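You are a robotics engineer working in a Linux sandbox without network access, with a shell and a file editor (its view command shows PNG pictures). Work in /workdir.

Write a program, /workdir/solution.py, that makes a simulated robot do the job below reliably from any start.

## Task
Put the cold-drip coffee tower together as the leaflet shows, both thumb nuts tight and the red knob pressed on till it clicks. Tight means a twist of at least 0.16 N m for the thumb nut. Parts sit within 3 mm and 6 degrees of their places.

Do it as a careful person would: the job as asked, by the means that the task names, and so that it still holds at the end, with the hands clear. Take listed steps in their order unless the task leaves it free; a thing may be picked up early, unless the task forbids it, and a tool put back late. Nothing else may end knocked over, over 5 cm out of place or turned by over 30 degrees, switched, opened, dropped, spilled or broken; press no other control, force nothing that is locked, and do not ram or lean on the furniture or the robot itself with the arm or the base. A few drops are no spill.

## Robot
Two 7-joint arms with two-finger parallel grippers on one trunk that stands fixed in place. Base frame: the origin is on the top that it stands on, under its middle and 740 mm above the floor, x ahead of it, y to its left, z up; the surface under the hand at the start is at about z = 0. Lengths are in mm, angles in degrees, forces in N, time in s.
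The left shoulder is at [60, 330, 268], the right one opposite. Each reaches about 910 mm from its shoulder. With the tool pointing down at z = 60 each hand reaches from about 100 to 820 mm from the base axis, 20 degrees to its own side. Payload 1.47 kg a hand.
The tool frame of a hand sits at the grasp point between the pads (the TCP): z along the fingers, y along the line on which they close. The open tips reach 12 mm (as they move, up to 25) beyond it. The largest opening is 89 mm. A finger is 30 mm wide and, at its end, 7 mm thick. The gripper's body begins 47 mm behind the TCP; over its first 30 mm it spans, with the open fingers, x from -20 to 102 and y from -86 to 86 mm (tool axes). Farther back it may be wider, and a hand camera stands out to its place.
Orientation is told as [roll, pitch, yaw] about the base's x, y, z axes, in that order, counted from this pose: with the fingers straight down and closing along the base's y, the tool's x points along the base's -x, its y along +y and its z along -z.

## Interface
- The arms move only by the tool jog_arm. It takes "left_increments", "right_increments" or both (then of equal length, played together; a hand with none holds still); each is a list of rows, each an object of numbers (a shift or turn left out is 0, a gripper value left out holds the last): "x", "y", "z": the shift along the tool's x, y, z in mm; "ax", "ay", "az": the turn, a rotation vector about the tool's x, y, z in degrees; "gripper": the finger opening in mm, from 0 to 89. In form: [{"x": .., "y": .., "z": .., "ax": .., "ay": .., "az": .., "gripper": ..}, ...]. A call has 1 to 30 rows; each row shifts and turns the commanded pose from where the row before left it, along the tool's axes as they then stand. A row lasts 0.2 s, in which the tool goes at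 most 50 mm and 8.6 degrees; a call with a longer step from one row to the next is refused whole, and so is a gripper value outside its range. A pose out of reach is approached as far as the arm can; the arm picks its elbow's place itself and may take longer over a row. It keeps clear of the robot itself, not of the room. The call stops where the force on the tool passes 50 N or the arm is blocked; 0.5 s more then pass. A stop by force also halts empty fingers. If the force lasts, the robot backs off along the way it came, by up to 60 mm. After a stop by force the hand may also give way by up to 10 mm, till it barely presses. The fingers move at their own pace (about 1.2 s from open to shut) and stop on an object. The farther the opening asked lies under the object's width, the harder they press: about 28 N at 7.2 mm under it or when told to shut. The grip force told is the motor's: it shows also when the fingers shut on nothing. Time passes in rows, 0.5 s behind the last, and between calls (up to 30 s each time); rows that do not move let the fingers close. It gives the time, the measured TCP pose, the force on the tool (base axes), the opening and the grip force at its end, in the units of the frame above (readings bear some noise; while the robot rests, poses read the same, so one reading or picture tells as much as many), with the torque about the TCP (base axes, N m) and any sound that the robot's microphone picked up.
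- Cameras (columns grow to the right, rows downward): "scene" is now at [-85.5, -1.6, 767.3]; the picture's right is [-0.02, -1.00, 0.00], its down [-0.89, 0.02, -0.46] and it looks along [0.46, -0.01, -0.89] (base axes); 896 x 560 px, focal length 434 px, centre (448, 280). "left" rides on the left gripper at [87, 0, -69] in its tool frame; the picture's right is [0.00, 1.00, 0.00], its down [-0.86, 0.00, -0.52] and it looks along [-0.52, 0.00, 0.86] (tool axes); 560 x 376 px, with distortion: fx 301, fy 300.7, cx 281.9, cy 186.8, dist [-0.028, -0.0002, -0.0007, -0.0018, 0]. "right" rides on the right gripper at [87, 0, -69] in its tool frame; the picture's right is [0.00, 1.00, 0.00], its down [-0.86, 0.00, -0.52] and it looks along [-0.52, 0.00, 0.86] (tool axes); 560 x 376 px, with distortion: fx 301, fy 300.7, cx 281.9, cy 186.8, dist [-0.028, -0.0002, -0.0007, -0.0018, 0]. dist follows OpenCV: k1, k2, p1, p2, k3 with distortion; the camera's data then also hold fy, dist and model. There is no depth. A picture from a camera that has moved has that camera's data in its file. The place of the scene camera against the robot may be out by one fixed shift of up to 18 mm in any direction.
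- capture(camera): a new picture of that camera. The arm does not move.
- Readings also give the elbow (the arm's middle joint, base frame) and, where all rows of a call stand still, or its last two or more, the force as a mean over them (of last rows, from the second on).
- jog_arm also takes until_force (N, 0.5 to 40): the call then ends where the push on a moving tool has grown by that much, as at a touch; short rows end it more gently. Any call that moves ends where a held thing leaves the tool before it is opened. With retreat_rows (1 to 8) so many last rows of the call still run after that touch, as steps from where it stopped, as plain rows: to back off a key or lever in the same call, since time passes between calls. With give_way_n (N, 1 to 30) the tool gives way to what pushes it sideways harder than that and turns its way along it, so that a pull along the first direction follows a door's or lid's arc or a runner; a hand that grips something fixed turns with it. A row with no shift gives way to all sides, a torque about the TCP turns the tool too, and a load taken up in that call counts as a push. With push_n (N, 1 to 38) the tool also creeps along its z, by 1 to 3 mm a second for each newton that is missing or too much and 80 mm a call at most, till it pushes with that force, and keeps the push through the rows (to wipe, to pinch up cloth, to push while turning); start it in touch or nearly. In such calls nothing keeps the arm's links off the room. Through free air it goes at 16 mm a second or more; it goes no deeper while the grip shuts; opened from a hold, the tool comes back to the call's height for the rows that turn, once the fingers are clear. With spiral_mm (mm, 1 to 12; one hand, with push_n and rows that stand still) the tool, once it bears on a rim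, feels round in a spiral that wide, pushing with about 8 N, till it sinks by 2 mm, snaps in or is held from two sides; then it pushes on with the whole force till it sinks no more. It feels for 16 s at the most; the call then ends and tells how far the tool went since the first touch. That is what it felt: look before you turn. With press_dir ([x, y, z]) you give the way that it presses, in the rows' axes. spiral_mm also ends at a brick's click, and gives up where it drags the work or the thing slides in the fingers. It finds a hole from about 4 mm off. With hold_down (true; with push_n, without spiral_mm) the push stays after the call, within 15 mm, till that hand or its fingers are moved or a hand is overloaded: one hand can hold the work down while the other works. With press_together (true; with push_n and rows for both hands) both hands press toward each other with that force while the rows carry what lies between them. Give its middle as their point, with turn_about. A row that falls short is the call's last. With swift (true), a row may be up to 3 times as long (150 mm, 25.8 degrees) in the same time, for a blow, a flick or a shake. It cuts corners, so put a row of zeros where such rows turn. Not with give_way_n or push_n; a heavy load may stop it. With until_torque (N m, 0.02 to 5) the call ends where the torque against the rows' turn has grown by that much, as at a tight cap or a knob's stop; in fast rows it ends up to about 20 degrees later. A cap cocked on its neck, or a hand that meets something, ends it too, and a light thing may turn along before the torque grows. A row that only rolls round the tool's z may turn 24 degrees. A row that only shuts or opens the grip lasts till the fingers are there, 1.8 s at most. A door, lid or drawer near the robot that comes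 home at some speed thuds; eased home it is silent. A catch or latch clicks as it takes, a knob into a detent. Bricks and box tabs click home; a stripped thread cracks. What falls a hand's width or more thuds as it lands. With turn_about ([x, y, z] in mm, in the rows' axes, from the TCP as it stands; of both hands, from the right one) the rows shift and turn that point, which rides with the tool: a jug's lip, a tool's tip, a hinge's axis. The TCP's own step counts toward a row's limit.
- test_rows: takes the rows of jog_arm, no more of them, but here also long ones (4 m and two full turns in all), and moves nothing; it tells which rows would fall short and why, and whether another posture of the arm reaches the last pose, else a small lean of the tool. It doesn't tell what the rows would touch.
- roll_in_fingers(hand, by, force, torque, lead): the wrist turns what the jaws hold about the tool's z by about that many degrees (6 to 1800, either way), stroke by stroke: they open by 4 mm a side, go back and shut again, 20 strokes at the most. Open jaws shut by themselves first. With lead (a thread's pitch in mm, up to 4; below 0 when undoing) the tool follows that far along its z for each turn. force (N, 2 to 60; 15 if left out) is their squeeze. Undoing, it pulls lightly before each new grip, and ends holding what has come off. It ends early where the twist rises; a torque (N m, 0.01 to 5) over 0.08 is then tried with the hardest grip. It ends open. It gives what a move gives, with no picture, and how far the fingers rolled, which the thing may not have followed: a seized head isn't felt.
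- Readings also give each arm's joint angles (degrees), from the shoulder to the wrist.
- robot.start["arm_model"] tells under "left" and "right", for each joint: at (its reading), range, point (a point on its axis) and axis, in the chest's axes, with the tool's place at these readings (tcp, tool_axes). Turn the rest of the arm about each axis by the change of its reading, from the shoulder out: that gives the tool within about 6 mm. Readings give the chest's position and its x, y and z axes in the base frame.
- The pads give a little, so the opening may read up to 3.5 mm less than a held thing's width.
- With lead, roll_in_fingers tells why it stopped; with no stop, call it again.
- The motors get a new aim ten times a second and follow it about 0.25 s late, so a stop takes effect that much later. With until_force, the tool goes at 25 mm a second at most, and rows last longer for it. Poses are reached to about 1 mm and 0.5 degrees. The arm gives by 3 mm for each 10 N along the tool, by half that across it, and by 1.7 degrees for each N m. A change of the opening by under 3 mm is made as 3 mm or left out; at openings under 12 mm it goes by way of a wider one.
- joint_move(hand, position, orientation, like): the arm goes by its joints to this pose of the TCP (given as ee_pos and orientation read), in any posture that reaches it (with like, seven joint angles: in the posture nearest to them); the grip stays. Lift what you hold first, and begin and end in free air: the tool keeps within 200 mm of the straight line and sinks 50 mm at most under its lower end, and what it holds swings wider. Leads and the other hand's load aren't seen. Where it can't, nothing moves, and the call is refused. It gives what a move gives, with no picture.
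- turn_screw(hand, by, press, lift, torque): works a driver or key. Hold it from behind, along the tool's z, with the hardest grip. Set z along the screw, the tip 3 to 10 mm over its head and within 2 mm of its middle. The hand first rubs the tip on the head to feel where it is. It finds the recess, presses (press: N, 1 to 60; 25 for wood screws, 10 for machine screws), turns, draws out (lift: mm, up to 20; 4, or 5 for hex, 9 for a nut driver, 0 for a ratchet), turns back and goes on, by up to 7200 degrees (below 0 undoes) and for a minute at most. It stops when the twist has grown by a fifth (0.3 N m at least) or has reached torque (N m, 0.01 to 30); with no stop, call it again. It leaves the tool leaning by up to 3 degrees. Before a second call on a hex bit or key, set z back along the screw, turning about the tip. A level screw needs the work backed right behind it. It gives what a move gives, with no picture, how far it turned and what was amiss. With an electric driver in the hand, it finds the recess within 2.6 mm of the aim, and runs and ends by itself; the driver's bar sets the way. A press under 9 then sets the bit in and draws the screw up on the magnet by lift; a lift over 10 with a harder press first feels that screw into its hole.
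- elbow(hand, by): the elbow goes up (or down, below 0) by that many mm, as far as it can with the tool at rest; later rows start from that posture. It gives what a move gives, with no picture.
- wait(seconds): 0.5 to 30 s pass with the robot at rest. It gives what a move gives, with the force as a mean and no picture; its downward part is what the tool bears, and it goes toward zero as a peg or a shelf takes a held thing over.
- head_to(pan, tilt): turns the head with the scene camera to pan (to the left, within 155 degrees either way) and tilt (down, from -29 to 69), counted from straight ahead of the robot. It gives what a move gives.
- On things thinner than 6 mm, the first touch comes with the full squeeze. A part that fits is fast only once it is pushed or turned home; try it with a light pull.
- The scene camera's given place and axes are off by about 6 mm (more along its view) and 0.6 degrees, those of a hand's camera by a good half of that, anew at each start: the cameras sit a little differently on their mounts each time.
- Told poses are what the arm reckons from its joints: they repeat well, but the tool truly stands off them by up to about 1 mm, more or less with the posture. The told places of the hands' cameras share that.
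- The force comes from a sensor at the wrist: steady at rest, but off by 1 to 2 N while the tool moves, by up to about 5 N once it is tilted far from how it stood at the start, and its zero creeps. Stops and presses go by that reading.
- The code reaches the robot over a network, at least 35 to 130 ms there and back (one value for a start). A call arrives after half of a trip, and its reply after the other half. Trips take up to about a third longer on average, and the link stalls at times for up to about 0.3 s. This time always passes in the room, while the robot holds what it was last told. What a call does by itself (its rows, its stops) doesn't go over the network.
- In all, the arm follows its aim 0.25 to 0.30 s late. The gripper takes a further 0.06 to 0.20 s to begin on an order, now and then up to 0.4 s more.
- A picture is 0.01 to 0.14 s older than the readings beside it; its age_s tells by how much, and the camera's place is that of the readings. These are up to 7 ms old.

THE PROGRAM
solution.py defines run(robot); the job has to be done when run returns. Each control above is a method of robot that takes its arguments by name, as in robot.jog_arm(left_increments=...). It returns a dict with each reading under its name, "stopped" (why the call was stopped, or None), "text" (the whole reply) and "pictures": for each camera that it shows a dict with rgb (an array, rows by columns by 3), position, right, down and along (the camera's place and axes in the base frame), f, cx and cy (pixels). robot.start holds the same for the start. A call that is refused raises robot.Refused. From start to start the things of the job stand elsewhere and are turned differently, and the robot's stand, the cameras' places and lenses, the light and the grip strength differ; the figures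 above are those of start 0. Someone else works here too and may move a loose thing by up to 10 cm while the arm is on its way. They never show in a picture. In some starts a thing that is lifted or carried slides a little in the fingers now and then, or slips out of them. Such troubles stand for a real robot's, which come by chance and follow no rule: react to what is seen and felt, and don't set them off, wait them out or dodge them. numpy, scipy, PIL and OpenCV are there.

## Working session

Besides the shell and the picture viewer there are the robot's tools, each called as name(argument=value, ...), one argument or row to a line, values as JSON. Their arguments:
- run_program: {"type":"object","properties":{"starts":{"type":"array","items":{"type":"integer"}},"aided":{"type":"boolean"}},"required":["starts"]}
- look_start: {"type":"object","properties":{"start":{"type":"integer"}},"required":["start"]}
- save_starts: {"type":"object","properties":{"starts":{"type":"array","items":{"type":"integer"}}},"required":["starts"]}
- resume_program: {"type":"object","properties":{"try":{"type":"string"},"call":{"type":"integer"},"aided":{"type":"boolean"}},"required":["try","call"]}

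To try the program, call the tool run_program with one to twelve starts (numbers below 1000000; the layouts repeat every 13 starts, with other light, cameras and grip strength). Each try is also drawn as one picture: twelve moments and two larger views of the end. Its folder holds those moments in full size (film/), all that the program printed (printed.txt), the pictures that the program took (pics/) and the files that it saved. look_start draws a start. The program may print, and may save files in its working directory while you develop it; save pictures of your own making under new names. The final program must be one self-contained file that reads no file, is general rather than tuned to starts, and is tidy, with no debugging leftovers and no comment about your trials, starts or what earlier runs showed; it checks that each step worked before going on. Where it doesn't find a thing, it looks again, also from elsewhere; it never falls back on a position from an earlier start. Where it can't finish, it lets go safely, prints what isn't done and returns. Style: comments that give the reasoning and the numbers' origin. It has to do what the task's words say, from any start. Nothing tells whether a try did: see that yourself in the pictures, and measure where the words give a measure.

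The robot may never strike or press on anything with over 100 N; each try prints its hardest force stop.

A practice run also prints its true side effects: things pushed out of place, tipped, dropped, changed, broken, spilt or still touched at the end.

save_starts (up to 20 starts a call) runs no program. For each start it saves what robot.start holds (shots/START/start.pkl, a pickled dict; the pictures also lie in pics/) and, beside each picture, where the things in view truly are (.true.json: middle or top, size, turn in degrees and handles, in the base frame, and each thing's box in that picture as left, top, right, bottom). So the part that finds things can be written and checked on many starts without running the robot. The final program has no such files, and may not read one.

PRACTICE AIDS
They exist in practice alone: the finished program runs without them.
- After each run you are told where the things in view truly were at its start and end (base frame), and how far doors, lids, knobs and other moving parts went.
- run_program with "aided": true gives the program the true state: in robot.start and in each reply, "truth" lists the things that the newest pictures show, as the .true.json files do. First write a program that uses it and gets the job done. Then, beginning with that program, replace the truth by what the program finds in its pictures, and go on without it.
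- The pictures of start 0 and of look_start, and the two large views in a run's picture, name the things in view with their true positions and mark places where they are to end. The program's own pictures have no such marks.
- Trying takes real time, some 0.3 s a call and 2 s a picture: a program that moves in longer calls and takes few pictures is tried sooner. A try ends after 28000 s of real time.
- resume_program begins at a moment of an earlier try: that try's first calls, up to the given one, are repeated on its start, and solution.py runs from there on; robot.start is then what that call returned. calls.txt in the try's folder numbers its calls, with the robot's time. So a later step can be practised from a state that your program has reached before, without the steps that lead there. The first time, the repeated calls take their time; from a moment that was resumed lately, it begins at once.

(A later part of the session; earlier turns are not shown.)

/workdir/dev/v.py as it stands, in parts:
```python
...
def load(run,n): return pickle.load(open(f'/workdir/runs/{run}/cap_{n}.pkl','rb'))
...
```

```bash
cd /workdir; ls runs/015_start130 | head -20; grep -v -E 'found|refined' runs/015_start130/log.txt | cut -c1-260 | sed -n '1,220p'
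```

```text
calls.txt
film
film.png
log.txt
look_000.pkl
look_000.png
look_001.pkl
look_001.png
look_002.pkl
look_002.png
look_003.pkl
look_003.png
look_004.pkl
look_004.png
look_005.pkl
look_005.png
look_006.pkl
look_006.png
look_007.pkl
look_007.png
51 #9 calibrated left [-3.25  3.13 -1.49 -0.11  0.18  0.11  0.07] 0.87 [349.29  20.28  -0.03] -0.80
80 #15 calibrated right [ 1.75 -4.54 -0.31 -0.11  0.15 -0.06  0.11] 0.82 [349.47  20.63   0.02] -1.02
80 #16 scene 0.84 [-0.18 -0.41  0.22  0.09  0.54 -0.01  0.02]
117 #23 valve [3.4660420417785645, 9.250011026859283]
117 #23 plan carafe left [ 0.  0. 10. 65.] 9.05 True
140 #25 hover 0.60 [298.23 351.77   0.11] 0.00
151 #26 held 0.57 [-0.98  0.22 75.73] 44.50
153 #26 place [  0.   0. 325.  57.] 3.92
160 #27 in hand 0.60 [-0.12 -0.    0.11] [-0.05 -0.13 -0.  ]
160 #27 tower 0.70 [350.03  19.87   0.  ] -1.06
175 #28 in hand 0.59 [0.04 0.02 0.06] [-0.01  0.06 -0.  ]
175 #28 tower 0.66 [349.03  20.27   0.  ] -0.91
181 #28   line 2 [0.31 0.14 0.7 ] 0.00
186 #28 down True -0.20 [ 0.19 -0.24 -0.2 ] [-0.3  0.3  1.1] [0.02 0.03 0.01]
192 #29 tower 0.79 [349.5   20.02  -0.  ] -1.19
192 #29 check 0.63 [ 0.59 -0.34 15.71]
192 #29 plan funnel right [ 0.  0. 40. 68.] 9.60 True
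206 #31 hover 0.87 [ 331.   -118.29    0.  ] 0.00
216 #32 held 0.60 [-1.35  0.15 31.61] 48.10
218 #32 place [ 0.  0. 30. 60.] 4.87
223 #33 in hand 0.83 [-0.4  -0.11  0.19] [-0.01  0.19  0.  ]
223 #33 tower 0.74 [349.42  20.12  -0.  ] -1.05
234 #34 in hand 0.85 [-0.15  0.03  0.13] [-0.01  0.1   0.  ]
234 #34 tower 0.73 [349.37  20.14   0.  ] -0.95
234 #34 onto 0.64 [-0.63 -0.63  0.06]
239 #34   line 1 [-0.23  0.03 -0.17] 0.00
244 #34 down False -0.54 [ 0.38  0.86 -0.52] [-1.6 -2.8 11.6] [-0.06  0.08  0.  ]
250 #35 tower 0.79 [349.57  20.04   0.  ] -1.05
250 #35 check 0.75 [ 1.15  0.07 70.42]
250 #35 plan walnut left [ 0.    0.   75.04 78.  ] 8.79 True
262 #37 hover 0.90 [418.35 276.65   0.13] 75.14
272 #38 held 0.89 [-0.19  0.16 22.98] 58.00
275 #38 place [ 0.    0.   -1.05 70.  ] 2.13
280 #39 in hand 0.93 [ 0.06  0.01 -0.06] [-0.   -0.02 -0.  ]
280 #39 tower 0.75 [349.98  20.3    0.  ] -0.83
285 #40 in hand 0.94 [-0.02  0.01  0.  ] [ 0.01  0.02 -0.01]
285 #40 tower 0.67 [349.89  20.27  -0.  ] -0.83
295 #40   line 5 [-0.37 -0.05 -0.47] 0.14
310 #40 down True 0.67 [-0.1  -0.15  0.67] [ 0.4 -0.1  0.2] [ 0.03 -0.01  0.03]
314 #41 tower 0.76 [349.4  20.1   0. ] -0.86
314 #41 check 0.92 [  0.87  -0.05 118.6 ]
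314 #41 plan cylinder left [  0.   0. 320.  62.] 9.65 True
320 #43 hover 0.88 [364.48 129.76  -0.12] 0.00
330 #44 held 0.89 [-0.62  0.2  66.56] 41.10
333 #44 place [  0.   0. 315.  54.] 7.96
337 #45 in hand 0.84 [-0.04  0.    0.1 ] [ 0.01  0.05 -0.  ]
337 #45 tower 0.86 [349.6   20.25   0.  ] -0.85
345 #46 in hand 0.85 [-0.08  0.04  0.07] [-0.02 -0.04  0.  ]
345 #46 tower 0.84 [349.41  20.39   0.  ] -0.98
345 #46 onto 0.86 [-0.37 -0.25  0.01]
352 #46   line 3 [ 0.13 -0.04 -0.17] 0.00
355 #46 down True 25.87 [-0.49  0.19 25.87] [ 0.3  0.3 -0.8] [-0.02  0.06  0.02]
357 #47 in hand 0.85 [-0.04 -0.    0.02] [-0.01 -0.03  0.  ]
357 #47 tower 0.82 [349.25  20.37   0.  ] -1.01
357 #47 onto 0.80 [-0.08 -0.01  0.02]
364 #47   line 3 [ 0.01 -0.3   0.42] 0.00
367 #47 down True 25.75 [-0.14  0.14 25.75] [ 0.2  0.1 -1.2] [0.03 0.09 0.01]
369 #48 in hand 0.86 [-0.05  0.01  0.  ] [-0.01 -0.05  0.  ]
369 #48 tower 0.85 [349.22  20.4    0.  ] -1.00
369 #48 onto 0.79 [-0.01 -0.08  0.01]
373 #48   line 1 [ 0.   -0.28  0.5 ] 0.00
375 #48 down True 26.75 [-0.37  0.08 26.74] [-0.2  0.  -0.1] [0.07 0.14 0.  ]
377 #49 in hand 0.86 [-0.03  0.    0.01] [-0.01 -0.01  0.  ]
377 #49 tower 0.82 [349.4   20.28   0.  ] -1.09
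377 #49 onto 0.78 [-0.   -0.06 -0.01]
381 #49   line 1 [-0.09  0.02  0.21] 0.00
384 #49 down True 25.94 [-0.06 -0.21 25.93] [-0.2 -0.3 -0.6] [0.08 0.01 0.  ]
386 #50 in hand 0.85 [ 0.   -0.01 -0.01] [-0.01 -0.01  0.  ]
386 #50 tower 0.82 [349.43  20.66   0.  ] -1.03
386 #50 onto 0.78 [ 0.02 -0.05  0.01]
392 #50   line 2 [-0.16 -0.25 -0.4 ] 0.00
394 #50 down True 26.65 [-0.08  0.16 26.64] [-0.4  0.  -0.1] [0.06 0.15 0.01]
396 #51 in hand 0.85 [-0.01  0.    0.  ] [ 0.01 -0.   -0.  ]
396 #51 tower 0.82 [349.33  20.24   0.  ] -1.01
396 #51 onto 0.79 [-0.03  0.04  0.01]
402 #51   line 2 [-0.18 -0.22  0.11] 0.00
405 #51 down True 26.34 [ 0.13  0.43 26.34] [-0.3  0.4 -0.2] [0.06 0.11 0.02]
407 #52 in hand 0.85 [0.   0.03 0.  ] [-0.01  0.    0.  ]
407 #52 tower 0.82 [349.51  20.59   0.  ] -1.10
407 #52 onto 0.80 [ 0.03 -0.16 -0.  ]
411 #52   line 1 [-0.27  0.09 -0.09] 0.00
413 #52 down True 28.04 [-0.06 -0.28 28.03] [-0.6  0.  -0.1] [0.08 0.08 0.  ]
415 #53 in hand 0.85 [-0.02  0.    0.01] [ 0.   -0.01  0.  ]
415 #53 tower 0.84 [349.33  20.58   0.  ] -1.08
415 #53 onto 0.79 [-0.02 -0.03 -0.01]
420 #53   line 1 [0.16 0.02 0.07] 0.00
428 #53 down True -0.88 [ 0.51 -0.42 -0.88] [0.1 0.1 0.6] [-0.01  0.04 -0.01]
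433 #54 tower 0.85 [349.22  19.96  -0.  ] -0.89
433 #54 check 0.77 [ 0.24 -0.04 96.79]
433 #54 plan filter right [ 15.   0. 160.  26.] 8.99 True
451 #56 hover 0.79 [ 87.99 128.26   0.08] -0.00
460 #57 held 0.76 [-17.02  -0.05  81.55] 6.00
463 #57 place [15.  0. 35. 18.] 7.69
470 #58 in hand 0.84 [ 0.09 -0.05  0.04] [0.06 0.   0.02]
470 #58 tower 0.70 [349.49  20.55  -0.  ] -0.82
477 #59 in hand 0.80 [-0.02  0.03  0.01] [ 0.02 -0.01  0.01]
477 #59 tower 0.66 [349.47  20.3    0.  ] -0.92
477 #59 onto 0.67 [-0.02 -1.1   0.01]
479 #59   line 0 [0.19 0.22 0.48] 0.00
491 #59 down False -0.04 [ 0.84  0.61 -0.08] [-0.6 -1.9  9.2] [-0.05  0.07  0.02]
496 #60 tower 0.77 [349.47  20.63  -0.  ] -0.93
496 #60 check 0.76 [  1.68   0.18 101.96]
496 #60 plan dish left [  0.   0. 310.  66.] 9.56 True
513 #62 hover 0.81 [197.18 -18.96  -0.  ] -0.00
523 #63 held 0.76 [ 0.37  0.05 31.06] 46.00
525 #63 place [  0.   0. 315.  58.] 7.95
532 #64 in hand 0.70 [-0.65  0.   -0.03] [-0.01  0.01  0.  ]
532 #64 tower 0.80 [349.59  20.05   0.  ] -0.88
538 #65 in hand 0.73 [ 0.01  0.05 -0.  ] [ 0. -0. -0.]
538 #65 tower 0.86 [349.49  20.32   0.  ] -0.97
538 #65 onto 0.92 [-0.2  -0.06  0.  ]
543 #65   line 2 [-0.29  0.02  0.53] 0.00
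551 #65 down True -0.53 [-0.22 -0.32 -0.53] [-0.7 -0.5  0.7] [ 0.08 -0.04 -0.01]
555 #66 tower 0.85 [349.62  20.38   0.  ] -0.84
555 #66 check 0.98 [  1.39  -0.85 149.61]
555 #66 plan beech right [ 0.    0.   51.89 78.  ] 8.68 True
568 #68 hover 0.94 [ 293.86 -271.49    0.22] 52.03
577 #69 held 0.92 [ 0.43  0.1  23.3 ] 58.00
580 #69 place [ 0.    0.   -0.84 70.  ] 7.26
587 #70 in hand 0.93 [ 0.07  0.03 -0.16] [-0.01 -0.07 -0.02]
587 #70 tower 0.92 [349.43  20.22   0.  ] -1.04
591 #71 in hand 0.94 [-0.02 -0.   -0.06] [-0.02 -0.01  0.  ]
591 #71 tower 0.92 [349.31  20.33   0.  ] -1.10
598 #71   line 3 [0.19 0.26 0.18] -0.01
604 #71 down True 0.92 [0.5  0.44 0.92] [0.8 0.1 0.4] [-0.03  0.1   0.02]
608 #72 tower 0.73 [349.57  20.4   -0.  ] -0.90
608 #72 check 0.96 [  0.2    0.66 196.66]
608 #72 plan nut left [-15.   0. 310.  44.] 8.68 True
625 #74 hover 0.61 [152.05 199.23   0.  ] -0.00
633 #75 held 0.71 [ 1.    0.46 31.7 ] 23.10
636 #75 place [-15.   0. 305.  36.] 7.84
642 #76 in hand 0.71 [ 0.2  -0.3  -0.01] [-0.    0.01  0.  ]
642 #76 tower 0.64 [349.55  20.36  -0.  ] -0.81
646 #77 in hand 0.71 [-0.   -0.    0.02] [ 0.    0.01 -0.  ]
646 #77 tower 0.74 [349.14  20.99  -0.  ] -0.38
649 #77   line 1 [ 0.   -0.27 -0.34] 0.00
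654 #77 down False 0.65 [-0.08  0.27  0.65] [-3.9  4.4 14.7] [ 0.23  0.17 -0.03]
667 #77 grip 23.10 [ 0.59 -0.31  0.38] [ 1.7 -1.4  0. ] [ 0.07 -0.04 -0.04]
675 #77 stroke 0 False -120.42 0.04 [ 0.29 -0.31 -0.32] [-0.2  1.6  4.8] [0.13 0.06 0.  ]
683 #77 grip 23.10 [ 0.39 -0.11 -1.22] [ 2.4 -1.4 -0.2] [ 0.04  0.03 -0.04]
692 #77 stroke 1 False -120.14 0.04 [ 0.39 -0.21 -2.12] [-0.2  1.4  4.6] [0.14 0.11 0.  ]
700 #77 grip 23.10 [ 0.39 -0.11 -2.52] [ 2.3 -1.7 -0.1] [ 0.05 -0.03 -0.03]
710 #77 stroke 2 False -120.09 0.04 [ 0.29 -0.61 -3.22] [-0.4  1.2  4.6] [0.09 0.06 0.01]
717 #77 grip 23.10 [ 0.39 -0.31 -4.32] [ 2.6 -1.6 -0.3] [ 0.06  0.01 -0.01]
726 #77 stroke 3 False -120.10 0.03 [ 0.19 -0.31 -5.22] [-0.6  0.9  4.5] [0.12 0.04 0.02]
734 #77 grip 23.10 [ 0.29 -0.61 -5.42] [ 0.3 -0.3 -0.1] [ 0.05  0.01 -0.01]
738 #77 stroke 4 True 84.91 -0.04 [ 0.19 -0.51 -5.52] [ 0.2 -0.3 -0.3] [ 0.03  0.   -0.05]
739 #77 pull -0.04 85.01
741 #77 pull 0.04 82.31
743 #77 pull -0.01 79.11
745 #77 pull 0.01 76.11
746 #77 pull 0.02 73.11
748 #77 pull 0.00 70.11
750 #77 pull 0.02 66.91
752 #77 pull 0.00 64.11
754 #77 pull 0.00 61.01
756 #77 pull 0.01 58.11
758 #77 pull 0.00 55.11
760 #77 pull 0.02 52.01
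762 #77 pull 0.03 49.01
764 #77 pull 0.02 46.11
765 #77 pull 0.02 42.91
767 #77 pull 0.02 39.91
769 #77 pull 0.00 37.31
771 #77 pull 0.02 33.91
773 #77 pull 0.02 30.91
775 #77 pull 0.02 28.21
777 #77 pull 0.02 24.91
778 #77 pull 0.00 22.11
780 #77 pull 0.01 19.01
782 #77 pull 0.01 16.00
784 #77 pull 0.03 13.20
786 #77 pull 0.03 9.90
788 #77 pull -0.01 7.30
790 #77 pull 0.03 3.90
792 #77 pull 0.02 1.10
794 #77 pull 0.01 -2.10
801 #77 grip 23.70 [ 0.59 -0.01  0.18] [ 2.3 -1.2 -0.3] [-0.01 -0.03  0.  ]
809 #77 stroke 5 False -120.04 0.00 [ 0.39 -0.21 -1.02] [-0.1  1.1  5.1] [ 0.   -0.01  0.  ]
818 #77 grip 23.10 [ 0.29 -0.11 -1.82] [ 0.3 -0.2 -0.2] [ 0.    0.03 -0.03]
828 #77 stroke 6 False -119.89 0.03 [-0.01 -0.21 -2.32] [0.1 0.  4.7] [0.11 0.01 0.  ]
835 #77 grip 23.10 [ 0.19 -0.51 -2.62] [ 2.4 -1.6  0. ] [ 0.04  0.03 -0.02]
845 #77 stroke 7 False -120.10 0.01 [ 0.29 -0.61 -3.62] [-0.7  1.2  6.2] [ 0.16  0.07 -0.01]
852 #77 grip 23.10 [ 0.19 -0.21 -4.82] [ 0.6 -0.6  0. ] [ 0.05 -0.01 -0.02]
861 #77 stroke 8 False -119.89 0.05 [ 0.09 -0.31 -5.42] [-1.   0.2  4.4] [0.09 0.   0.03]
870 #77 grip 23.10 [ 0.39 -0.21 -5.32] [ 0.5 -0.4  1.6] [-0.02  0.09 -0.01]
876 #77 stroke 9 True 5.69 -0.03 [ 0.49 -0.61 -5.32] [ 0.6 -0.7  0.3] [ 0.08  0.06 -0.04]
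877 #77 pull -0.02 5.79
879 #77 pull 0.02 2.99
881 #77 pull 0.04 -0.20
883 #77 pull 0.08 -2.99
885 #77 pull 0.02 -6.09
886 #77 pull 0.14 -8.99
888 #77 pull 0.05 -11.99
891 #77 pull 0.18 -14.89
892 #77 pull 0.11 -17.79
894 #77 pull 0.05 -20.68
896 #77 pull 0.16 -23.79
898 #77 pull 0.13 -26.68
900 #77 pull 0.23 -29.78
902 #77 pull 0.00 -32.98
904 #77 pull 0.16 -36.08
906 #77 pull 0.01 -38.98
907 #77 pull 0.09 -41.97
909 #77 pull 0.06 -45.27
911 #77 pull -0.04 -48.07
913 #77 pull 0.15 -50.77
915 #77 pull 0.18 -53.78
917 #77 pull 0.19 -56.89
919 #77 pull 0.18 -59.59
920 #77 pull 0.19 -62.69
922 #77 pull 0.12 -65.89
924 #77 pull 0.09 -68.69
926 #77 pull 0.07 -71.79
928 #77 pull 0.06 -75.01
930 #77 pull 0.00 -78.09
932 #77 pull 0.01 -81.09
940 #77 grip 23.70 [ 0.19 -0.01 -0.42] [ 2.1 -1.4 -0.4] [ 0.   -0.02  0.01]
942 #77 stroke 10 True 119.99 -0.10 [ 0.19 -0.21 -0.42] [ 0.  -1.5 -0.4] [ 0.03  0.04 -0.09]
943 #77 pull -0.05 120.19
```

View /workdir/runs/015_start130/film.png

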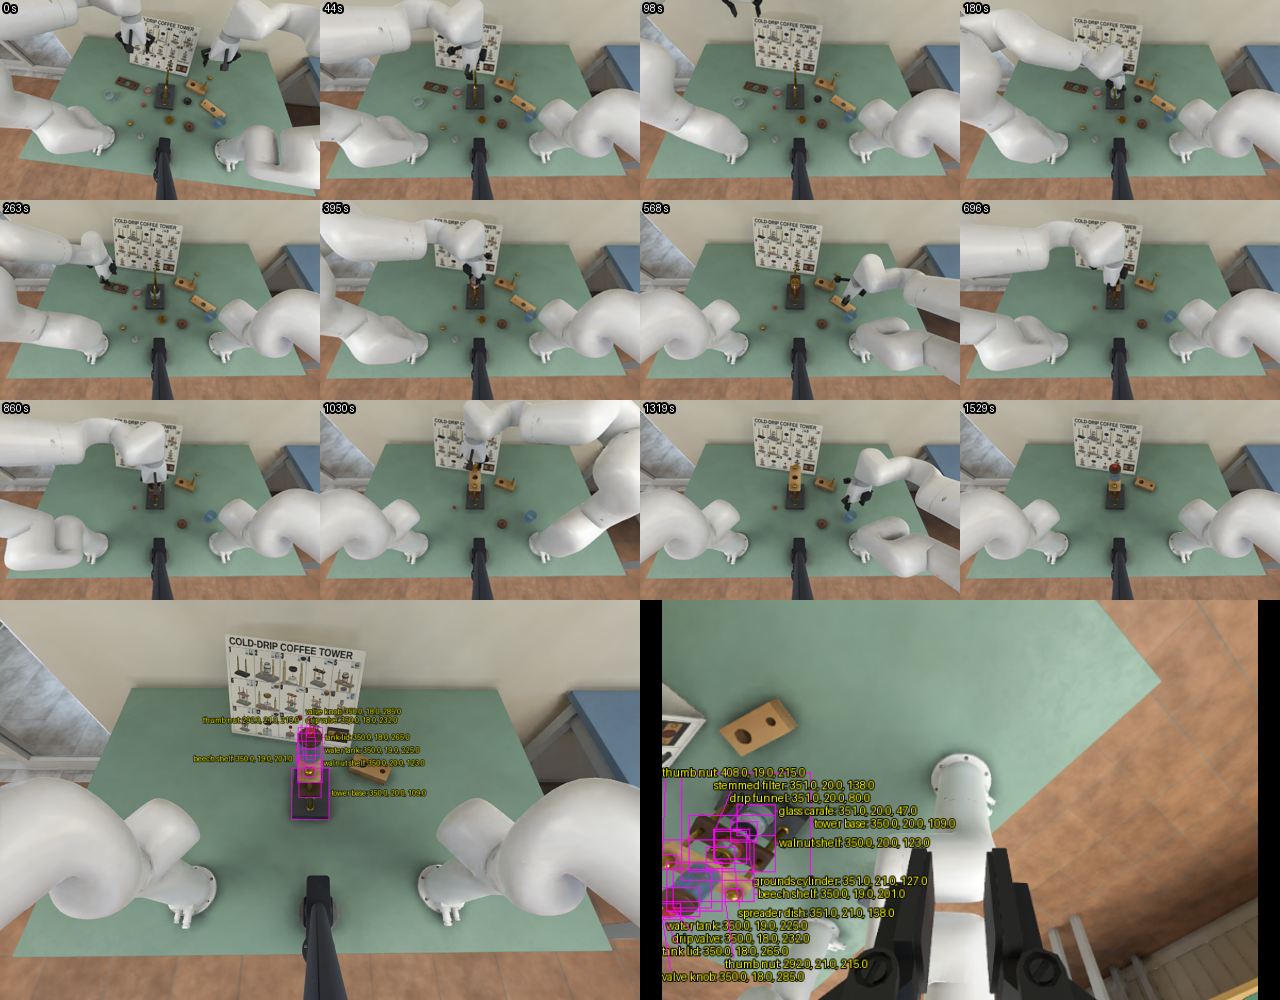

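```bash
cd /workdir; ls -la --time-style=full-iso runs/015_start130/{look_000.png,log.txt,film.png} runs/015_start139/{look_000.png,log.txt,film.png} solution.py; grep -v -E 'found|refined' runs/015_start130/log.txt | cut -c1-420 | sed -n '220,$p' | grep -v -E ' pull .*(0\.0[0-9]) '
```

```text
-rw-r--r-- 1 agent agent 1477839 1970-01-01 00:00:00.000000000 +0000 runs/015_start130/film.png
-rw-r--r-- 1 agent agent   24625 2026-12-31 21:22:54.534311491 +0000 runs/015_start130/log.txt
-rw-r--r-- 1 agent agent  711289 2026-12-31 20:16:31.330165908 +0000 runs/015_start130/look_000.png
-rw-r--r-- 1 agent agent 1517654 1970-01-01 00:00:00.000000000 +0000 runs/015_start139/film.png
-rw-r--r-- 1 agent agent   26112 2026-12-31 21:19:40.994304417 +0000 runs/015_start139/log.txt
-rw-r--r-- 1 agent agent  695474 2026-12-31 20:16:30.422165875 +0000 runs/015_start139/look_000.png
-rw-r--r-- 1 agent agent   80952 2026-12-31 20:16:11.350185131 +0000 solution.py
945 #77 pull 0.13 117.38
947 #77 pull 0.10 114.58
958 #77 pull 0.11 96.52
960 #77 pull 0.25 93.71
964 #78 tower 0.89 [349.27  19.53  -0.  ] -0.58
964 #78 check 0.74 [-58.14   1.   205.75]
964 #78 plan nut right [ 0.  0. 10. 44.] 9.72 True
977 #80 hover 0.45 [ 528.74 -264.79   -0.02] 0.00
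986 #81 held 0.46 [-2.59 -0.01 30.96] 23.10
988 #81 place [ 0.  0. 45. 36.] 7.64
992 #82 in hand 0.99 [-0.37  0.06 -0.01] [0.   0.02 0.  ]
992 #82 tower 0.72 [349.42  19.71   0.  ] -0.73
997 #83 in hand 0.96 [-0.02 -0.    0.02] [0.   0.01 0.  ]
997 #83 tower 0.72 [349.24  19.54   0.  ] -0.73
1000 #83   line 1 [ 0.05 -0.2  -0.63] 0.00
1005 #83 down True -1.07 [ 0.22 -0.09 -1.07] [ 0.  -0.2  0.5] [0.07 0.01 0.02]
1017 #83 grip 23.10 [0.27 0.06 0.08] [1.3 2.  0.1] [0.06 0.01 0.01]
1025 #83 stroke 0 False -120.04 0.02 [-0.13  0.26 -0.72] [-0.4  1.6  3.8] [0.   0.04 0.03]
1034 #83 grip 23.10 [ 0.57 -0.44 -1.52] [1.2 2.2 0. ] [ 0.02 -0.02  0.  ]
1044 #83 stroke 1 False -119.84 0.02 [-0.03  0.26 -2.22] [0.  1.9 3.8] [-0.1   0.12  0.02]
1053 #83 grip 23.10 [ 0.67 -0.24 -2.42] [2.8 3.1 0. ] [-0.16  0.01 -0.02]
1062 #83 stroke 2 False -120.04 0.02 [-0.13  0.16 -3.02] [-0.7  0.5  5. ] [-0.11  0.07  0.  ]
1071 #83 grip 23.10 [ 0.07 -0.14 -4.22] [1.2 1.7 0.3] [0.03 0.06 0.01]
1080 #83 stroke 3 False -119.99 0.02 [ 0.07 -0.24 -4.92] [-0.1  0.7  3.9] [-0.04  0.01  0.03]
1087 #83 grip 23.10 [ 0.27 -0.54 -5.12] [1.5 2.2 0.6] [0.01 0.02 0.01]
1090 #83 stroke 4 True 93.26 -0.03 [ 0.27 -0.64 -5.12] [ 0.4 -0.2  0.4] [ 0.04  0.05 -0.02]
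1153 #83 grip 23.10 [-0.33 -0.04  0.18] [-0.5 -1.7  0.6] [-0.08  0.07  0.03]
1161 #83 stroke 5 False -119.93 0.00 [ 0.27 -0.64 -0.62] [-1.4 -3.7  5.1] [-0.02  0.06  0.03]
1170 #83 grip 23.10 [-0.13 -0.14 -1.72] [ 0.5 -0.2  0.3] [-0.01  0.05  0.03]
1177 #83 stroke 6 False -120.39 0.02 [ 0.07 -0.24 -2.32] [-1.9 -3.8  5.4] [-0.05  0.07  0.05]
1186 #83 grip 23.10 [ 0.27 -0.24 -3.22] [-0.8 -2.9  1.2] [-0.01  0.02  0.04]
1194 #83 stroke 7 False -119.89 -0.01 [ 0.17 -0.04 -3.72] [-1.7 -3.4  4.1] [-0.09  0.13  0.03]
1203 #83 grip 23.10 [-0.03 -0.14 -4.52] [-1.  -3.1  1.2] [ 0.07 -0.02  0.04]
1210 #83 stroke 8 False -119.99 -0.02 [ 0.17 -0.04 -5.42] [-2.3 -4.2  5.6] [-0.06  0.22  0.02]
1218 #83 grip 23.10 [ 0.07 -0.14 -5.42] [-1.1 -2.5  3.5] [-0.02  0.04  0.03]
1224 #83 stroke 9 True 27.71 0.01 [ 0.27  0.06 -5.42] [ 0.1 -0.2  0.6] [ 0.02 -0.02  0.04]
1249 #83 pull 0.19 -10.88
1251 #83 pull 0.15 -13.78
1253 #83 pull 0.20 -16.98
1255 #83 pull 0.21 -19.67
1257 #83 pull 0.18 -22.67
1258 #83 pull 0.10 -25.76
1260 #83 pull 0.16 -28.95
1262 #83 pull 0.15 -31.75
1274 #83 pull 0.17 -49.64
1276 #83 pull 0.17 -52.64
1277 #83 pull 0.14 -55.84
1279 #83 pull 0.17 -58.74
1287 #83 grip 23.90 [-0.03 -0.34  0.28] [-0.2 -0.9  0.9] [-0.03  0.02  0.01]
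1289 #83 stroke 10 True 119.43 -0.05 [ 0.17 -0.34  0.28] [ 1.3 -0.3  0.4] [-0.13  0.11 -0.04]
1290 #83 pull -0.13 119.63
1292 #83 pull 0.17 117.30
1294 #83 pull 0.17 114.00
1296 #83 pull 0.12 110.89
1298 #83 pull 0.10 107.69
1301 #83 pull 0.11 101.77
1303 #83 pull 0.20 98.87
1305 #83 pull 0.25 96.06
1309 #84 tower 0.74 [349.99  19.27   0.  ] -0.83
1309 #84 check 0.73 [ 57.99   0.15 205.79]
1309 #84 plan tank right [-15.   0.  20.  76.] 8.65 True
1319 #86 hover 0.59 [ 200.11 -282.8     0.01] 0.00
1328 #87 held 0.59 [13.23  0.22 71.24] 55.10
1330 #87 place [-15.   0.  50.  68.] 7.80
1337 #88 in hand 0.55 [ 0.1  0.  -0.1] [-0.    0.02  0.  ]
1337 #88 tower 0.78 [350.03  18.64  -0.  ] -0.86
1342 #89 in hand 0.54 [ 0.03 -0.01 -0.02] [-0.01  0.02  0.  ]
1342 #89 tower 0.71 [349.74  19.56   0.  ] -1.30
1342 #89 onto 0.69 [-0.24 -1.17  0.08]
1349 #89   line 3 [ 0.32 -0.11 -0.02] 0.00
1356 #89 down True 0.52 [-0.34 -0.43  0.54] [ 0.  -0.5  1.2] [0.07 0.03 0.01]
1360 #90 tower 0.75 [349.95  19.1   -0.  ] -1.22
1360 #90 check 0.49 [ -0.86  -0.66 186.09]
1360 #90 plan valve right [ 0.  0. 20. 28.] 9.77 True
1368 #92 hover 0.94 [ 416.37 -207.05    6.  ] -0.00
1378 #93 held 0.69 [ -0.48   0.21 112.19] 8.10
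1381 #93 place [ 0.  0. 50. 20.] 7.83
1387 #94 in hand 0.65 [-0.73 -0.05  0.07] [-0.01 -0.17  0.  ]
1387 #94 tower 0.92 [349.8   19.51  -0.  ] -1.18
1394 #95 in hand 0.75 [-0.31  0.03  0.09] [ 0.04 -0.17  0.  ]
1394 #95 tower 0.96 [349.56  19.23  -0.  ] -1.17
1394 #95 onto 0.62 [ 0.22 -0.27  0.02]
1398 #95   line 2 [-0.04  0.22  0.34] 0.00
1406 #95 down False -1.05 [ 1.    0.38 -1.05] [-0.8 -1.6  9.6] [0.04 0.01 0.01]
1412 #96 tower 0.91 [349.59  19.76  -0.  ] -1.14
1412 #96 check 0.68 [  0.11  -0.37 178.  ]
1412 #96 plan lid left [  0.   0. 290.  76.] 9.65 True
1429 #98 hover 0.93 [ 170.58 -131.74   -0.2 ] -0.00
1438 #99 held 0.76 [-0.13  0.17 30.53] 55.90
1440 #99 place [  0.   0. 315.  68.] 7.95
1446 #100 in hand 0.87 [-0.23  0.04  0.16] [0.01 0.15 0.  ]
1446 #100 tower 0.97 [349.35  20.25  -0.  ] -1.06
1450 #101 in hand 0.85 [-0.06 -0.01  0.09] [0.   0.08 0.  ]
1450 #101 tower 0.93 [349.43  20.31  -0.  ] -1.24
1450 #101 onto 0.77 [-0.42 -0.07  0.  ]
1452 #101   line 0 [0.04 0.25 0.07] 0.00
1460 #101 down True -0.08 [ 0.05 -0.21 -0.07] [-0.2  0.   0.5] [ 0.05  0.05 -0.03]
1464 #102 tower 0.94 [349.47  20.36  -0.  ] -1.07
1464 #102 check 1.00 [  0.1   -1.53 256.94]
1464 #102 plan knob left [  0.   0. 320.  40.] 9.31 True
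1470 #104 hover 0.98 [274.54 144.28  -0.03] 0.00
1479 #105 held 0.28 [ 0.38  0.17 29.75] 19.50
1482 #105 place [  0.   0. 315.  32.] 7.96
1489 #106 in hand 0.78 [-0.81 -0.01 -0.05] [-0.    0.01  0.  ]
1489 #106 tower 0.96 [349.53  20.48  -0.  ] -1.30
1493 #107 in hand 0.78 [-0. -0.  0.] [-0. -0. -0.]
1493 #107 tower 0.94 [349.41  20.32  -0.  ] -1.21
1493 #107 onto 0.44 [ 0.06 -0.12 -0.  ]
1500 #107   line 4 [-0.38 -0.09  0.3 ] 0.00
1505 #107 down False -5.90 [ 0.51 -0.07 -5.9 ] [0.5 0.  2. ] [ 0.01  0.06 -0.03]
1506 #107 press 329.9, 565.9] | right_ee_pos: [208.3, -505.4, 539.6] | right_orientation: [-0.1, 0.0, 130.0] | right_force: [0.1, -0.2, 0.5] | right_wrist_torque: [0.0, 0.0, 0.02] | right_grip_width: 20.0 | right_gripper_force: 0.1 | right_joint angles: [-51.0, -30.4, 0.5, 90.2, 0.4, 120.3, -0.4] | right_elbow: [-5.0, -250.1, 546.9] | left joints allow a turn about the tool's z of: [180.0, -170.0] | che [349.49  18.9
1508 #107 press .9, 565.9] | right_ee_pos: [208.3, -505.4, 539.6] | right_orientation: [-0.1, 0.0, 130.0] | right_force: [0.0, -0.2, 0.5] | right_wrist_torque: [0.01, -0.01, 0.02] | right_grip_width: 20.0 | right_gripper_force: 0.0 | right_joint angles: [-51.0, -30.4, 0.5, 90.2, 0.4, 120.3, -0.4] | right_elbow: [-5.0, -250.1, 546.9] | left joints allow a turn about the tool's z of: [180.0, -170.0] | che [349.59  18.7
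1509 #107 press 9.9, 565.9] | right_ee_pos: [208.3, -505.4, 539.6] | right_orientation: [-0.1, 0.0, 130.0] | right_force: [0.0, -0.2, 0.4] | right_wrist_torque: [0.0, -0.01, 0.02] | right_grip_width: 20.0 | right_gripper_force: 0.0 | right_joint angles: [-51.0, -30.4, 0.5, 90.2, 0.4, 120.3, -0.4] | right_elbow: [-5.0, -250.1, 546.9] | left joints allow a turn about the tool's z of: [180.0, -170.0] | che [349.76  18.5
1510 #107 press 29.9, 565.9] | right_ee_pos: [208.2, -505.4, 539.7] | right_orientation: [-0.1, 0.0, 130.0] | right_force: [0.1, -0.2, 0.5] | right_wrist_torque: [0.01, 0.0, 0.02] | right_grip_width: 20.0 | right_gripper_force: 0.0 | right_joint angles: [-51.0, -30.4, 0.5, 90.2, 0.4, 120.3, -0.4] | right_elbow: [-5.0, -250.1, 546.9] | left joints allow a turn about the tool's z of: [180.0, -170.0] | che [349.6   18.4
1511 #107 press 9.9, 565.9] | right_ee_pos: [208.2, -505.4, 539.7] | right_orientation: [-0.1, 0.0, 130.0] | right_force: [0.0, -0.2, 0.5] | right_wrist_torque: [0.0, -0.01, 0.02] | right_grip_width: 20.0 | right_gripper_force: 0.1 | right_joint angles: [-51.0, -30.4, 0.5, 90.2, 0.4, 120.3, -0.4] | right_elbow: [-5.0, -250.1, 546.9] | left joints allow a turn about the tool's z of: [180.0, -170.0] | che [349.93  18.3
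1513 #107 press .2, 566.0] | right_ee_pos: [208.2, -505.4, 539.7] | right_orientation: [-0.1, 0.0, 130.0] | right_force: [0.0, -0.3, 0.4] | right_wrist_torque: [0.02, -0.01, 0.02] | right_grip_width: 20.0 | right_gripper_force: 0.1 | right_joint angles: [-51.0, -30.4, 0.5, 90.2, 0.4, 120.3, -0.4] | right_elbow: [-5.0, -250.1, 546.9] | left joints allow a turn about the tool's z of: [180.0, -170.0] | che [349.73  18.5
1514 #107 press 331.1, 565.9] | right_ee_pos: [208.2, -505.4, 539.7] | right_orientation: [-0.1, 0.0, 130.0] | right_force: [0.1, -0.2, 0.4] | right_wrist_torque: [0.0, 0.0, 0.02] | right_grip_width: 20.0 | right_gripper_force: 0.1 | right_joint angles: [-51.0, -30.4, 0.5, 90.2, 0.4, 120.3, -0.4] | right_elbow: [-5.0, -250.1, 546.9] | left joints allow a turn about the tool's z of: [180.0, -170.0] | che [350.41  17.8
1515 #107 press 0.9, 565.8] | right_ee_pos: [208.2, -505.4, 539.7] | right_orientation: [-0.1, 0.0, 130.0] | right_force: [0.1, -0.2, 0.4] | right_wrist_torque: [0.01, 0.0, 0.02] | right_grip_width: 20.0 | right_gripper_force: 0.0 | right_joint angles: [-51.0, -30.4, 0.5, 90.2, 0.4, 120.3, -0.4] | right_elbow: [-5.0, -250.1, 546.9] | left joints allow a turn about the tool's z of: [180.0, -170.0] | ches [350.84  17.2
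1516 #107 press 9, 565.8] | right_ee_pos: [208.2, -505.4, 539.7] | right_orientation: [-0.1, 0.0, 130.0] | right_force: [0.0, -0.2, 0.4] | right_wrist_torque: [0.01, -0.01, 0.02] | right_grip_width: 20.0 | right_gripper_force: 0.1 | right_joint angles: [-51.0, -30.4, 0.5, 90.2, 0.4, 120.3, -0.4] | right_elbow: [-5.0, -250.1, 546.9] | left joints allow a turn about the tool's z of: [180.0, -170.0] | ches [350.98  17.2
1518 #107 press .9, 565.8] | right_ee_pos: [208.2, -505.4, 539.7] | right_orientation: [-0.1, 0.0, 130.0] | right_force: [0.0, -0.1, 0.4] | right_wrist_torque: [0.0, -0.02, 0.02] | right_grip_width: 20.0 | right_gripper_force: 0.1 | right_joint angles: [-51.0, -30.4, 0.5, 90.2, 0.4, 120.3, -0.4] | right_elbow: [-5.0, -250.1, 546.9] | left joints allow a turn about the tool's z of: [180.0, -170.0] | ches [350.85  16.8
1519 #107 press 0.9, 565.8] | right_ee_pos: [208.2, -505.4, 539.7] | right_orientation: [-0.1, 0.0, 130.0] | right_force: [0.0, -0.2, 0.4] | right_wrist_torque: [0.01, 0.0, 0.02] | right_grip_width: 20.0 | right_gripper_force: 0.1 | right_joint angles: [-51.0, -30.4, 0.5, 90.2, 0.4, 120.3, -0.4] | right_elbow: [-5.0, -250.1, 546.9] | left joints allow a turn about the tool's z of: [180.0, -170.0] | ches [350.55  17.3
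1520 #107 press .9, 565.8] | right_ee_pos: [208.2, -505.4, 539.7] | right_orientation: [-0.1, 0.0, 130.0] | right_force: [0.0, -0.1, 0.4] | right_wrist_torque: [0.0, -0.01, 0.02] | right_grip_width: 20.0 | right_gripper_force: 0.1 | right_joint angles: [-51.0, -30.4, 0.5, 90.2, 0.4, 120.3, -0.4] | right_elbow: [-5.0, -250.1, 546.9] | left joints allow a turn about the tool's z of: [180.0, -170.0] | ches [350.88  17.2
1524 #108 tower 0.96 [349.4   20.63  -0.  ] -1.06
1524 #108 check 0.82 [  0.68  -2.36 276.59]
1529 #108 END cpu 118.25
```

```bash
cd /workdir; grep -v -E 'found|refined' runs/015_start131/log.txt | cut -c1-200 | sed -n '/plan filter/,$p'
```

```text
450 #55 plan filter left [-15.   0.   0.  26.] 5.62 True
459 #57 hover 0.81 [84.72 -7.14  0.09] -0.00
468 #58 held 0.91 [15.53  0.04 81.57] 6.00
470 #58 place [-15.   0. 305.  18.] 7.88
475 #59 in hand 0.94 [0.   0.04 0.05] [-0.02  0.05  0.01]
475 #59 tower 0.77 [330.78  -1.8    0.  ] 90.58
481 #60 in hand 0.92 [-0.01  0.03  0.03] [-0.03  0.05  0.01]
481 #60 tower 0.77 [331.  -2.   0.] 90.47
481 #60 onto 0.74 [-0.19  0.54  0.01]
486 #60   line 2 [-0.29  0.22 -0.12] 0.00
498 #60 down False -0.08 [ 0.4  -1.06 -0.08] [-2.4  2.8 10.5] [ 0.18  0.11 -0.02]
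504 #61 tower 0.83 [330.82  -1.78   0.  ] 90.45
504 #61 check 0.80 [ -1.92  -0.86 101.79]
504 #61 plan dish right [ 0.  0. 70. 66.] 9.94 True
521 #63 hover 0.33 [215.04  53.47  -0.01] -0.00
521 #63 TROUBLE the dish doesn't show where it was expected
536 #65 seat? 0.24 [-1.04 -1.31  0.46] [ 0.37 -0.17  0.  ]
568 #72 plan dish right [ 0.  0. 70. 66.] 9.94 True
583 #74 hover 0.34 [215.2   53.68   0.03] -0.00
583 #74 TROUBLE the dish doesn't show where it was expected
599 #76 seat? 0.29 [-1.17  2.53 -1.73] [-0.67 -0.33  0.  ]
630 #83 plan dish left [  0.   0. 300.  66.] 9.47 True
644 #85 hover 0.78 [212.09  52.16   0.06] -0.00
654 #86 held 0.82 [ 0.57  0.55 31.78] 45.20
656 #86 place [  0.   0. 310.  58.] 7.94
660 #86 TROUBLE the left hand was stopped: stopped (left hand): the held thing left the tool; the commanded pose is now the measured one
681 #88 seat? 0.36 [2.09 2.69 4.15] [-0.51  0.25  0.  ]
773 #103 TROUBLE the dish is nowhere to be seen
773 #103 END cpu 103.55
```

```bash
cd /workdir; cat > dev/times.py <<'E'
import sys,os,glob,pickle
for run in sys.argv[1:]:
    fs=sorted(glob.glob(f'runs/{run}/look_*.pkl')); t0=os.path.getmtime(fs[0]); last=(0,0); out=[]
    for f in fs[::6]+fs[-1:]:
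        t=pickle.load(open(f,'rb'))['state']['t']; r=os.path.getmtime(f)-t0
        out.append('%s:%.0f/%.0f(%.1f)'%(f[-7:-4],t,r,(r-last[1])/max(t-last[0],1))); last=(t,r)
    print(run,' '.join(out))
E
python3 dev/times.py 015_start130 015_start131 015_start135 015_start139; nproc; uptime
```

```text
015_start130 000:12/0(0.0) 006:38/34(1.3) 012:66/61(0.9) 018:88/89(1.3) 024:140/157(1.3) 030:206/233(1.2) 036:262/301(1.2) 042:320/375(1.3) 048:369/452(1.6) 054:433/561(1.7) 060:496/637(1.2) 066:555/712(1.3) 072:608/777(1.2) 078:964/2088(3.7) 084:1309/3575(4.3) 090:1360/3657(1.6) 096:1412/3727(1.3) 102:1464/3798(1.4) 108:1524/3979(3.0) 108:1524/3979(0.0)
015_start131 000:12/0(0.0) 006:39/35(1.3) 012:70/64(0.9) 018:94/92(1.2) 024:148/162(1.3) 030:213/244(1.3) 036:268/318(1.3) 042:321/383(1.2) 048:365/445(1.4) 054:430/557(1.7) 060:481/625(1.3) 066:536/685(1.1) 072:564/710(0.9) 078:600/747(1.0) 084:644/790(1.0) 090:682/834(1.1) 096:722/874(1.0) 102:763/911(0.9) 103:768/916(0.9)
015_start135 000:13/0(0.0) 006:36/33(1.4) 012:65/60(0.9) 018:88/89(1.3) 024:138/160(1.4) 030:175/191(0.8) 036:243/281(1.3) 042:303/368(1.4) 048:369/450(1.2) 054:421/516(1.3) 060:477/587(1.3) 066:541/691(1.6) 072:593/760(1.3) 078:648/836(1.4) 084:700/908(1.4) 090:754/975(1.3) 096:1084/2111(3.4) 102:1380/3116(3.4) 108:1426/3176(1.3) 114:1485/3257(1.4) 120:1536/3330(1.4) 122:1569/3479(4.5)
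015_start139 000:12/0(0.0) 006:39/35(1.3) 012:71/65(1.0) 018:93/95(1.3) 024:148/165(1.3) 030:202/232(1.2) 036:258/308(1.4) 042:311/379(1.3) 048:367/459(1.4) 054:411/511(1.2) 060:472/634(2.0) 066:543/867(3.3) 072:581/905(1.0) 078:608/936(1.1) 084:650/976(1.0) 090:698/1043(1.4) 096:753/1118(1.4) 102:804/1179(1.2) 108:1079/2198(3.7) 114:1372/3403(4.1) 120:1416/3466(1.4) 126:1470/3538(1.3) 132:1529/3622(1.4) 136:1582/3787(3.1)
2
 21:31:57 up  4:32,  0 users,  load average: 0.00, 0.02, 0.05
```

```bash
cd /workdir; for r in 135 139; do echo == $r; grep -E 'TROUBLE|down|plan|check' runs/015_start$r/log.txt | cut -c1-150; done; grep -n -i -E 'click|sound|thud|heard' runs/015_start13*/wire.txt | cut -c1-330 | head -20
```

```text
== 135
109 #22 plan carafe left [-30.   0.  50.  65.] 8.57 True
151 #24 TROUBLE the fingers didn't close on the carafe
177 #30 plan carafe left [-30.   0.  90.  65.] 8.62 True
240 #35 down True 5.43 [-0.77 -0.13  5.39] [0.6 1.3 0.9] [-0.16  0.11  0.12]
250 #36 down True 6.15 [-0.54  0.13  6.17] [0.6 1.7 1.6] [-0.18  0.12  0.12]
263 #37 down True 5.44 [-1.45  0.09  5.37] [-1.7  1.2  2. ] [-0.21  0.19  0.1 ]
276 #38 down True 0.84 [-0.18  0.27  0.75] [0.7 2.  1.5] [-0.2   0.13  0.14]
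282 #39 check 0.35 [ 0.14  1.51 16.86]
282 #39 plan funnel left [-15.   0.  10.  68.] 8.49 False
323 #43 put down [190.7   89.7   -0.06] [190.  90.   0.]
326 #43 plan funnel right [ 0.  0. 70. 68.] 9.87 True
382 #48 down False -0.39 [ 0.05  0.34 -0.38] [-1.7 -3.  10.3] [-0.05  0.1  -0.01]
388 #49 check 0.76 [ 0.9  -0.87 70.51]
388 #49 plan walnut right [  0.     0.   103.46  78.  ] 8.15 True
438 #54 down True 0.81 [0.26 0.2  0.81] [0.7 0.1 0.7] [-0.07  0.11 -0.01]
443 #55 check 0.81 [  0.41  -0.04 118.71]
443 #55 plan cylinder left [ 0.  0. 20. 62.] 9.80 True
486 #60 down True 26.57 [ 0.82  0.04 26.57] [-0.2 -0.4 -0.6] [0.12 0.02 0.  ]
497 #61 down True 27.08 [ 0.16  0.01 27.07] [-1.1  0.   0.1] [ 0.08  0.02 -0.01]
507 #62 down True 27.76 [-0.07  0.14 27.76] [-1.4  0.2 -0.2] [ 0.09 -0.03  0.  ]
516 #63 down True 26.76 [ 0.55 -0.12 26.76] [-1.5  0.1  0.2] [ 0.08 -0.03 -0.01]
526 #64 down True 26.26 [-0.39 -0.07 26.26] [-0.9 -0.6 -0.4] [ 0.12 -0.09  0.  ]
539 #65 down True 26.98 [-0.07  0.42 26.98] [-1.3  0.1 -0.1] [ 0.1  -0.06 -0.01]
549 #66 down True 28.10 [-0.13  0.27 28.1 ] [-1.2  0.3  0.4] [ 0.08 -0.01  0.  ]
564 #67 down True -0.20 [ 1.14  0.01 -0.21] [-0.5 -0.2  0.3] [ 0.07 -0.06  0.  ]
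569 #68 check 0.61 [ 0.02 -0.58 97.53]
569 #68 plan filter left [ 0.  0. 20. 26.] 9.54 True
618 #73 down True -0.07 [ 0.37 -0.16 -0.07] [-0.8 -0.3  0.6] [ 0.09 -0.1   0.01]
623 #74 check 0.80 [ -0.33  -2.61 101.8 ]
623 #74 plan dish left [ 0.  0. 10. 66.] 9.07 True
670 #79 down True -0.90 [-0.35 -0.17 -0.89] [-0.6  0.2  0.6] [ 0.   -0.09  0.  ]
674 #80 check 0.97 [ -0.51  -1.79 149.15]
674 #80 plan beech left [  0.     0.   281.52  78.  ] 9.65 True
719 #85 down True 1.25 [-0.28  0.23  1.25] [-1.1  0.2  0.7] [ 0.08 -0.07  0.02]
723 #86 check 0.94 [ -0.05  -0.13 197.05]
723 #86 plan nut right [ 0.  0. 50. 44.] 9.15 True
767 #91 down False 0.46 [-0.33 -0.48  0.46] [-2.7 -5.  11.5] [-0.15  0.14  0.01]
1052 #92 check 0.66 [-58.21   1.1  205.75]
1052 #92 plan nut left [-30.   0. 310.  44.] 8.59 True
1096 #97 down True 0.19 [-0.87  0.21  0.09] [-1.1  1.7  0.9] [-0.18  0.1   0.15]
1354 #98 check 0.63 [ 58.06   0.6  205.97]
1354 #98 plan tank left [ 0.  0. 10. 76.] 9.39 True
1394 #103 down True 1.08 [0.34 0.01 1.08] [-2.6 -0.1  0.4] [ 0.11 -0.3   0.01]
1398 #104 check 0.57 [ -0.37  -0.08 186.72]
1398 #104 plan valve right [ 0.  0. 40. 28.] 9.84 True
1445 #109 down False -0.79 [ 0.51  0.46 -0.79] [-0.1 -2.2  8.8] [-0.09  0.2  -0.02]
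1451 #110 check 0.73 [  0.69  -1.35 178.15]
1451 #110 plan lid left [  0.   0. 280.  76.] 9.90 True
1501 #115 down True 0.47 [ 0.55 -0.21  0.47] [-2.  -1.1  0.1] [ 0.2  -0.27 -0.01]
1505 #116 check 0.96 [  0.56  -1.05 257.12]
1505 #116 plan knob left [-15.   0. 290.  40.] 8.71 True
1550 #121 down False -6.20 [-0.26  0.02 -6.18] [-1.   0.6  2.6] [ 0.02 -0.15 -0.02]
1569 #122 check 0.63 [ -0.32  -1.1  276.13]
== 139
121 #23 plan carafe left [  0.   0. 320.  65.] 9.69 True
188 #28 down False -0.54 [ 0.55 -0.57 -0.54] [-4.1  5.4 13.9] [0.14 0.04 0.04]
195 #29 check 0.60 [-0.88 -0.68 15.39]
195 #29 plan funnel left [  0.   0. 290.  68.] 9.66 True
243 #34 down False -0.67 [ 0.56 -0.56 -0.66] [-3.   2.3 10.9] [0.11 0.1  0.02]
249 #35 check 0.90 [-1.76 -0.75 70.14]
249 #35 plan walnut left [ 0.    0.   76.65 78.  ] 8.21 True
301 #40 down True 0.58 [0.01 0.36 0.58] [-0.4  0.2  0.7] [ 0.05  0.   -0.02]
306 #41 check 0.93 [ -0.32  -0.03 118.3 ]
306 #41 plan cylinder left [  0.   0. 340.  62.] 9.88 True
349 #46 down True 1.36 [ 0.41 -0.69  1.36] [ 0.  -0.5  0.3] [ 0.02 -0.02 -0.01]
354 #47 check 0.59 [-0.51 -0.14 99.1 ]
354 #47 plan filter left [-15.   0. 330.  26.] 8.82 False
394 #51 put down [431.05  59.82   0.58] [430.  60.   0.]
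398 #51 plan filter left [  0.   0. 320.  26.] 9.76 True
440 #56 down True 4.14 [ 0.47 -1.44  4.14] [-0.7  0.2  0.5] [0.07 0.   0.  ]
450 #57 down True 3.88 [-0.58  0.75  3.87] [-0.4 -0.2  0.5] [ 0.01 -0.07  0.  ]
460 #58 down True 3.95 [-0.11 -0.32  3.94] [-0.3 -0.3  0.7] [ 0.03 -0.02  0.  ]
470 #59 down True 3.73 [-0.51 -0.59  3.7 ] [-0.4 -0.4  0.3] [ 0.04 -0.09 -0.01]
482 #60 down True 3.67 [ 0.77 -0.44  3.63] [-0.5 -0.8  0.4] [ 0.01 -0.04  0.  ]
492 #61 down True 3.67 [-0.06 -0.78  3.6 ] [-0.4 -1.   0.7] [-0.01 -0.06  0.  ]
501 #62 down True 3.51 [ 0.53 -0.45  3.45] [-0.6 -0.6  0.5] [ 0.03 -0.06  0.  ]
511 #63 down True 3.36 [ 0.92 -1.51  3.3 ] [-0.6 -0.3  0.7] [ 0.06 -0.08  0.01]
525 #64 down True 3.43 [-0.62  0.08  3.37] [-0.5 -0.5  0.3] [ 0.03 -0.07  0.01]
535 #65 down True 3.21 [-0.45 -0.37  3.11] [-0.1 -0.6 -0.2] [ 0.   -0.11  0.  ]
539 #65 TROUBLE the filter doesn't go into its seat
549 #66 put down [429.87  59.44   5.4 ] [430.  60.   0.]
589 #73 plan filter left [  0.   0. 320.  26.] 9.77 True
600 #75 TROUBLE the holder is no longer where it was
637 #82 plan filter right [ 0.  0. 50. 26.] 9.38 True
686 #87 down False -0.25 [ 0.99  0.54 -0.24] [-1.1 -3.3 10.2] [-0.01  0.09  0.02]
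692 #88 check 0.77 [  2.54  -0.95 101.73]
692 #88 plan dish right [ 0.  0. 80. 66.] 9.90 True
731 #93 down True -0.63 [ 0.51 -0.56 -0.62] [ 0.3 -0.7  0.3] [0.05 0.04 0.01]
736 #94 check 0.96 [  1.33  -0.97 149.05]
736 #94 plan beech left [  0.     0.   255.51  78.  ] 8.88 True
782 #99 down True 0.85 [ 0.83 -0.48  0.85] [-0.5 -0.7  0.6] [ 0.05 -0.09  0.  ]
786 #100 check 0.97 [ -0.34  -0.49 196.49]
786 #100 plan nut right [  0.   0. 320.  44.] 8.46 True
835 #105 down False -0.35 [-0.06 -0.27 -0.35] [-3.3 -4.7 11.6] [-0.05  0.18  0.05]
1073 #106 check 0.79 [-57.98  -0.24 205.93]
1073 #106 plan nut right [ 0.  0.  0. 44.] 9.35 True
1114 #111 down False 0.06 [ 0.03 -0.31  0.07] [-1.8 -6.3 11.2] [0.05 0.14 0.05]
1361 #112 check 0.73 [ 57.86  -0.49 205.93]
1361 #112 plan tank right [-30.   0.  60.  76.] 8.63 True
1406 #117 down True 0.55 [-0.03  0.12  0.54] [-0.4 -1.   0.6] [0.09 0.   0.03]
1410 #118 check 0.30 [ -2.4    1.61 185.56]
1410 #118 plan valve right [ 0.  0. 10. 28.] 9.78 True
1455 #123 down False -0.83 [ 0.91  0.6  -0.84] [-0.6 -2.4  9.3] [0.09 0.02 0.05]
1460 #124 check 0.77 [ -0.79  -0.37 178.34]
1460 #124 plan lid right [-15.   0.  80.  76.] 8.83 True
1512 #129 down True -0.02 [-0.17 -0.3   0.02] [-0.9 -0.5  0.5] [ 0.04 -0.08  0.04]
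1516 #130 check 0.90 [ -1.43  -0.56 256.79]
1516 #130 plan knob right [-15.   0.  40.  40.] 9.87 True
1564 #135 down False -6.69 [ 0.11 -0.29 -6.7 ] [-0.2 -0.6  0. ] [ 0.07 -0.02  0.03]
1582 #136 check 0.83 [ -0.47  -0.6  275.86]
runs/015_start131/wire.txt:406:joint_move {'hand': 'left', 'position': [331.7732585994592, -2.953458081752899, 316.0777734754518], 'orientation': [-0.10093113516403053, -0.10282656354253325, 130.00017617772474], 'like': [50.826005004084294, -9.620700845457772, 1.5268568785079667e-06, 112.82101512927898, -0.10281652508546753, 76.
runs/015_start135/wire.txt:978:jog_arm {'left_increments': 3} -> t: 1556.3 | left_ee_pos: [347.0, 187.0, 306.9] | left_orientation: [0.1, -14.9, 155.0] | left_force: [-2.8, 1.8, 14.9] | left_wrist_torque: [0.08, -0.04, -0.01] | left_grip_width: 19.6 | left_gripper_force: 22.9 | left_joint angles: [25.0, -18.0, 1.0, 120.4, 0.7, 9
runs/015_start139/wire.txt:993:jog_arm {'right_increments': 3} -> t: 1570.9 | left_ee_pos: [208.1, 506.0, 539.7] | left_orientation: [0.1, 0.0, -130.3] | left_force: [-0.4, -0.5, 0.4] | left_wrist_torque: [0.06, -0.06, -0.01] | left_grip_width: 69.9 | left_gripper_force: 0.0 | left_joint angles: [-50.9, -30.4, 0.4, 90.2, 0.4, 12
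```

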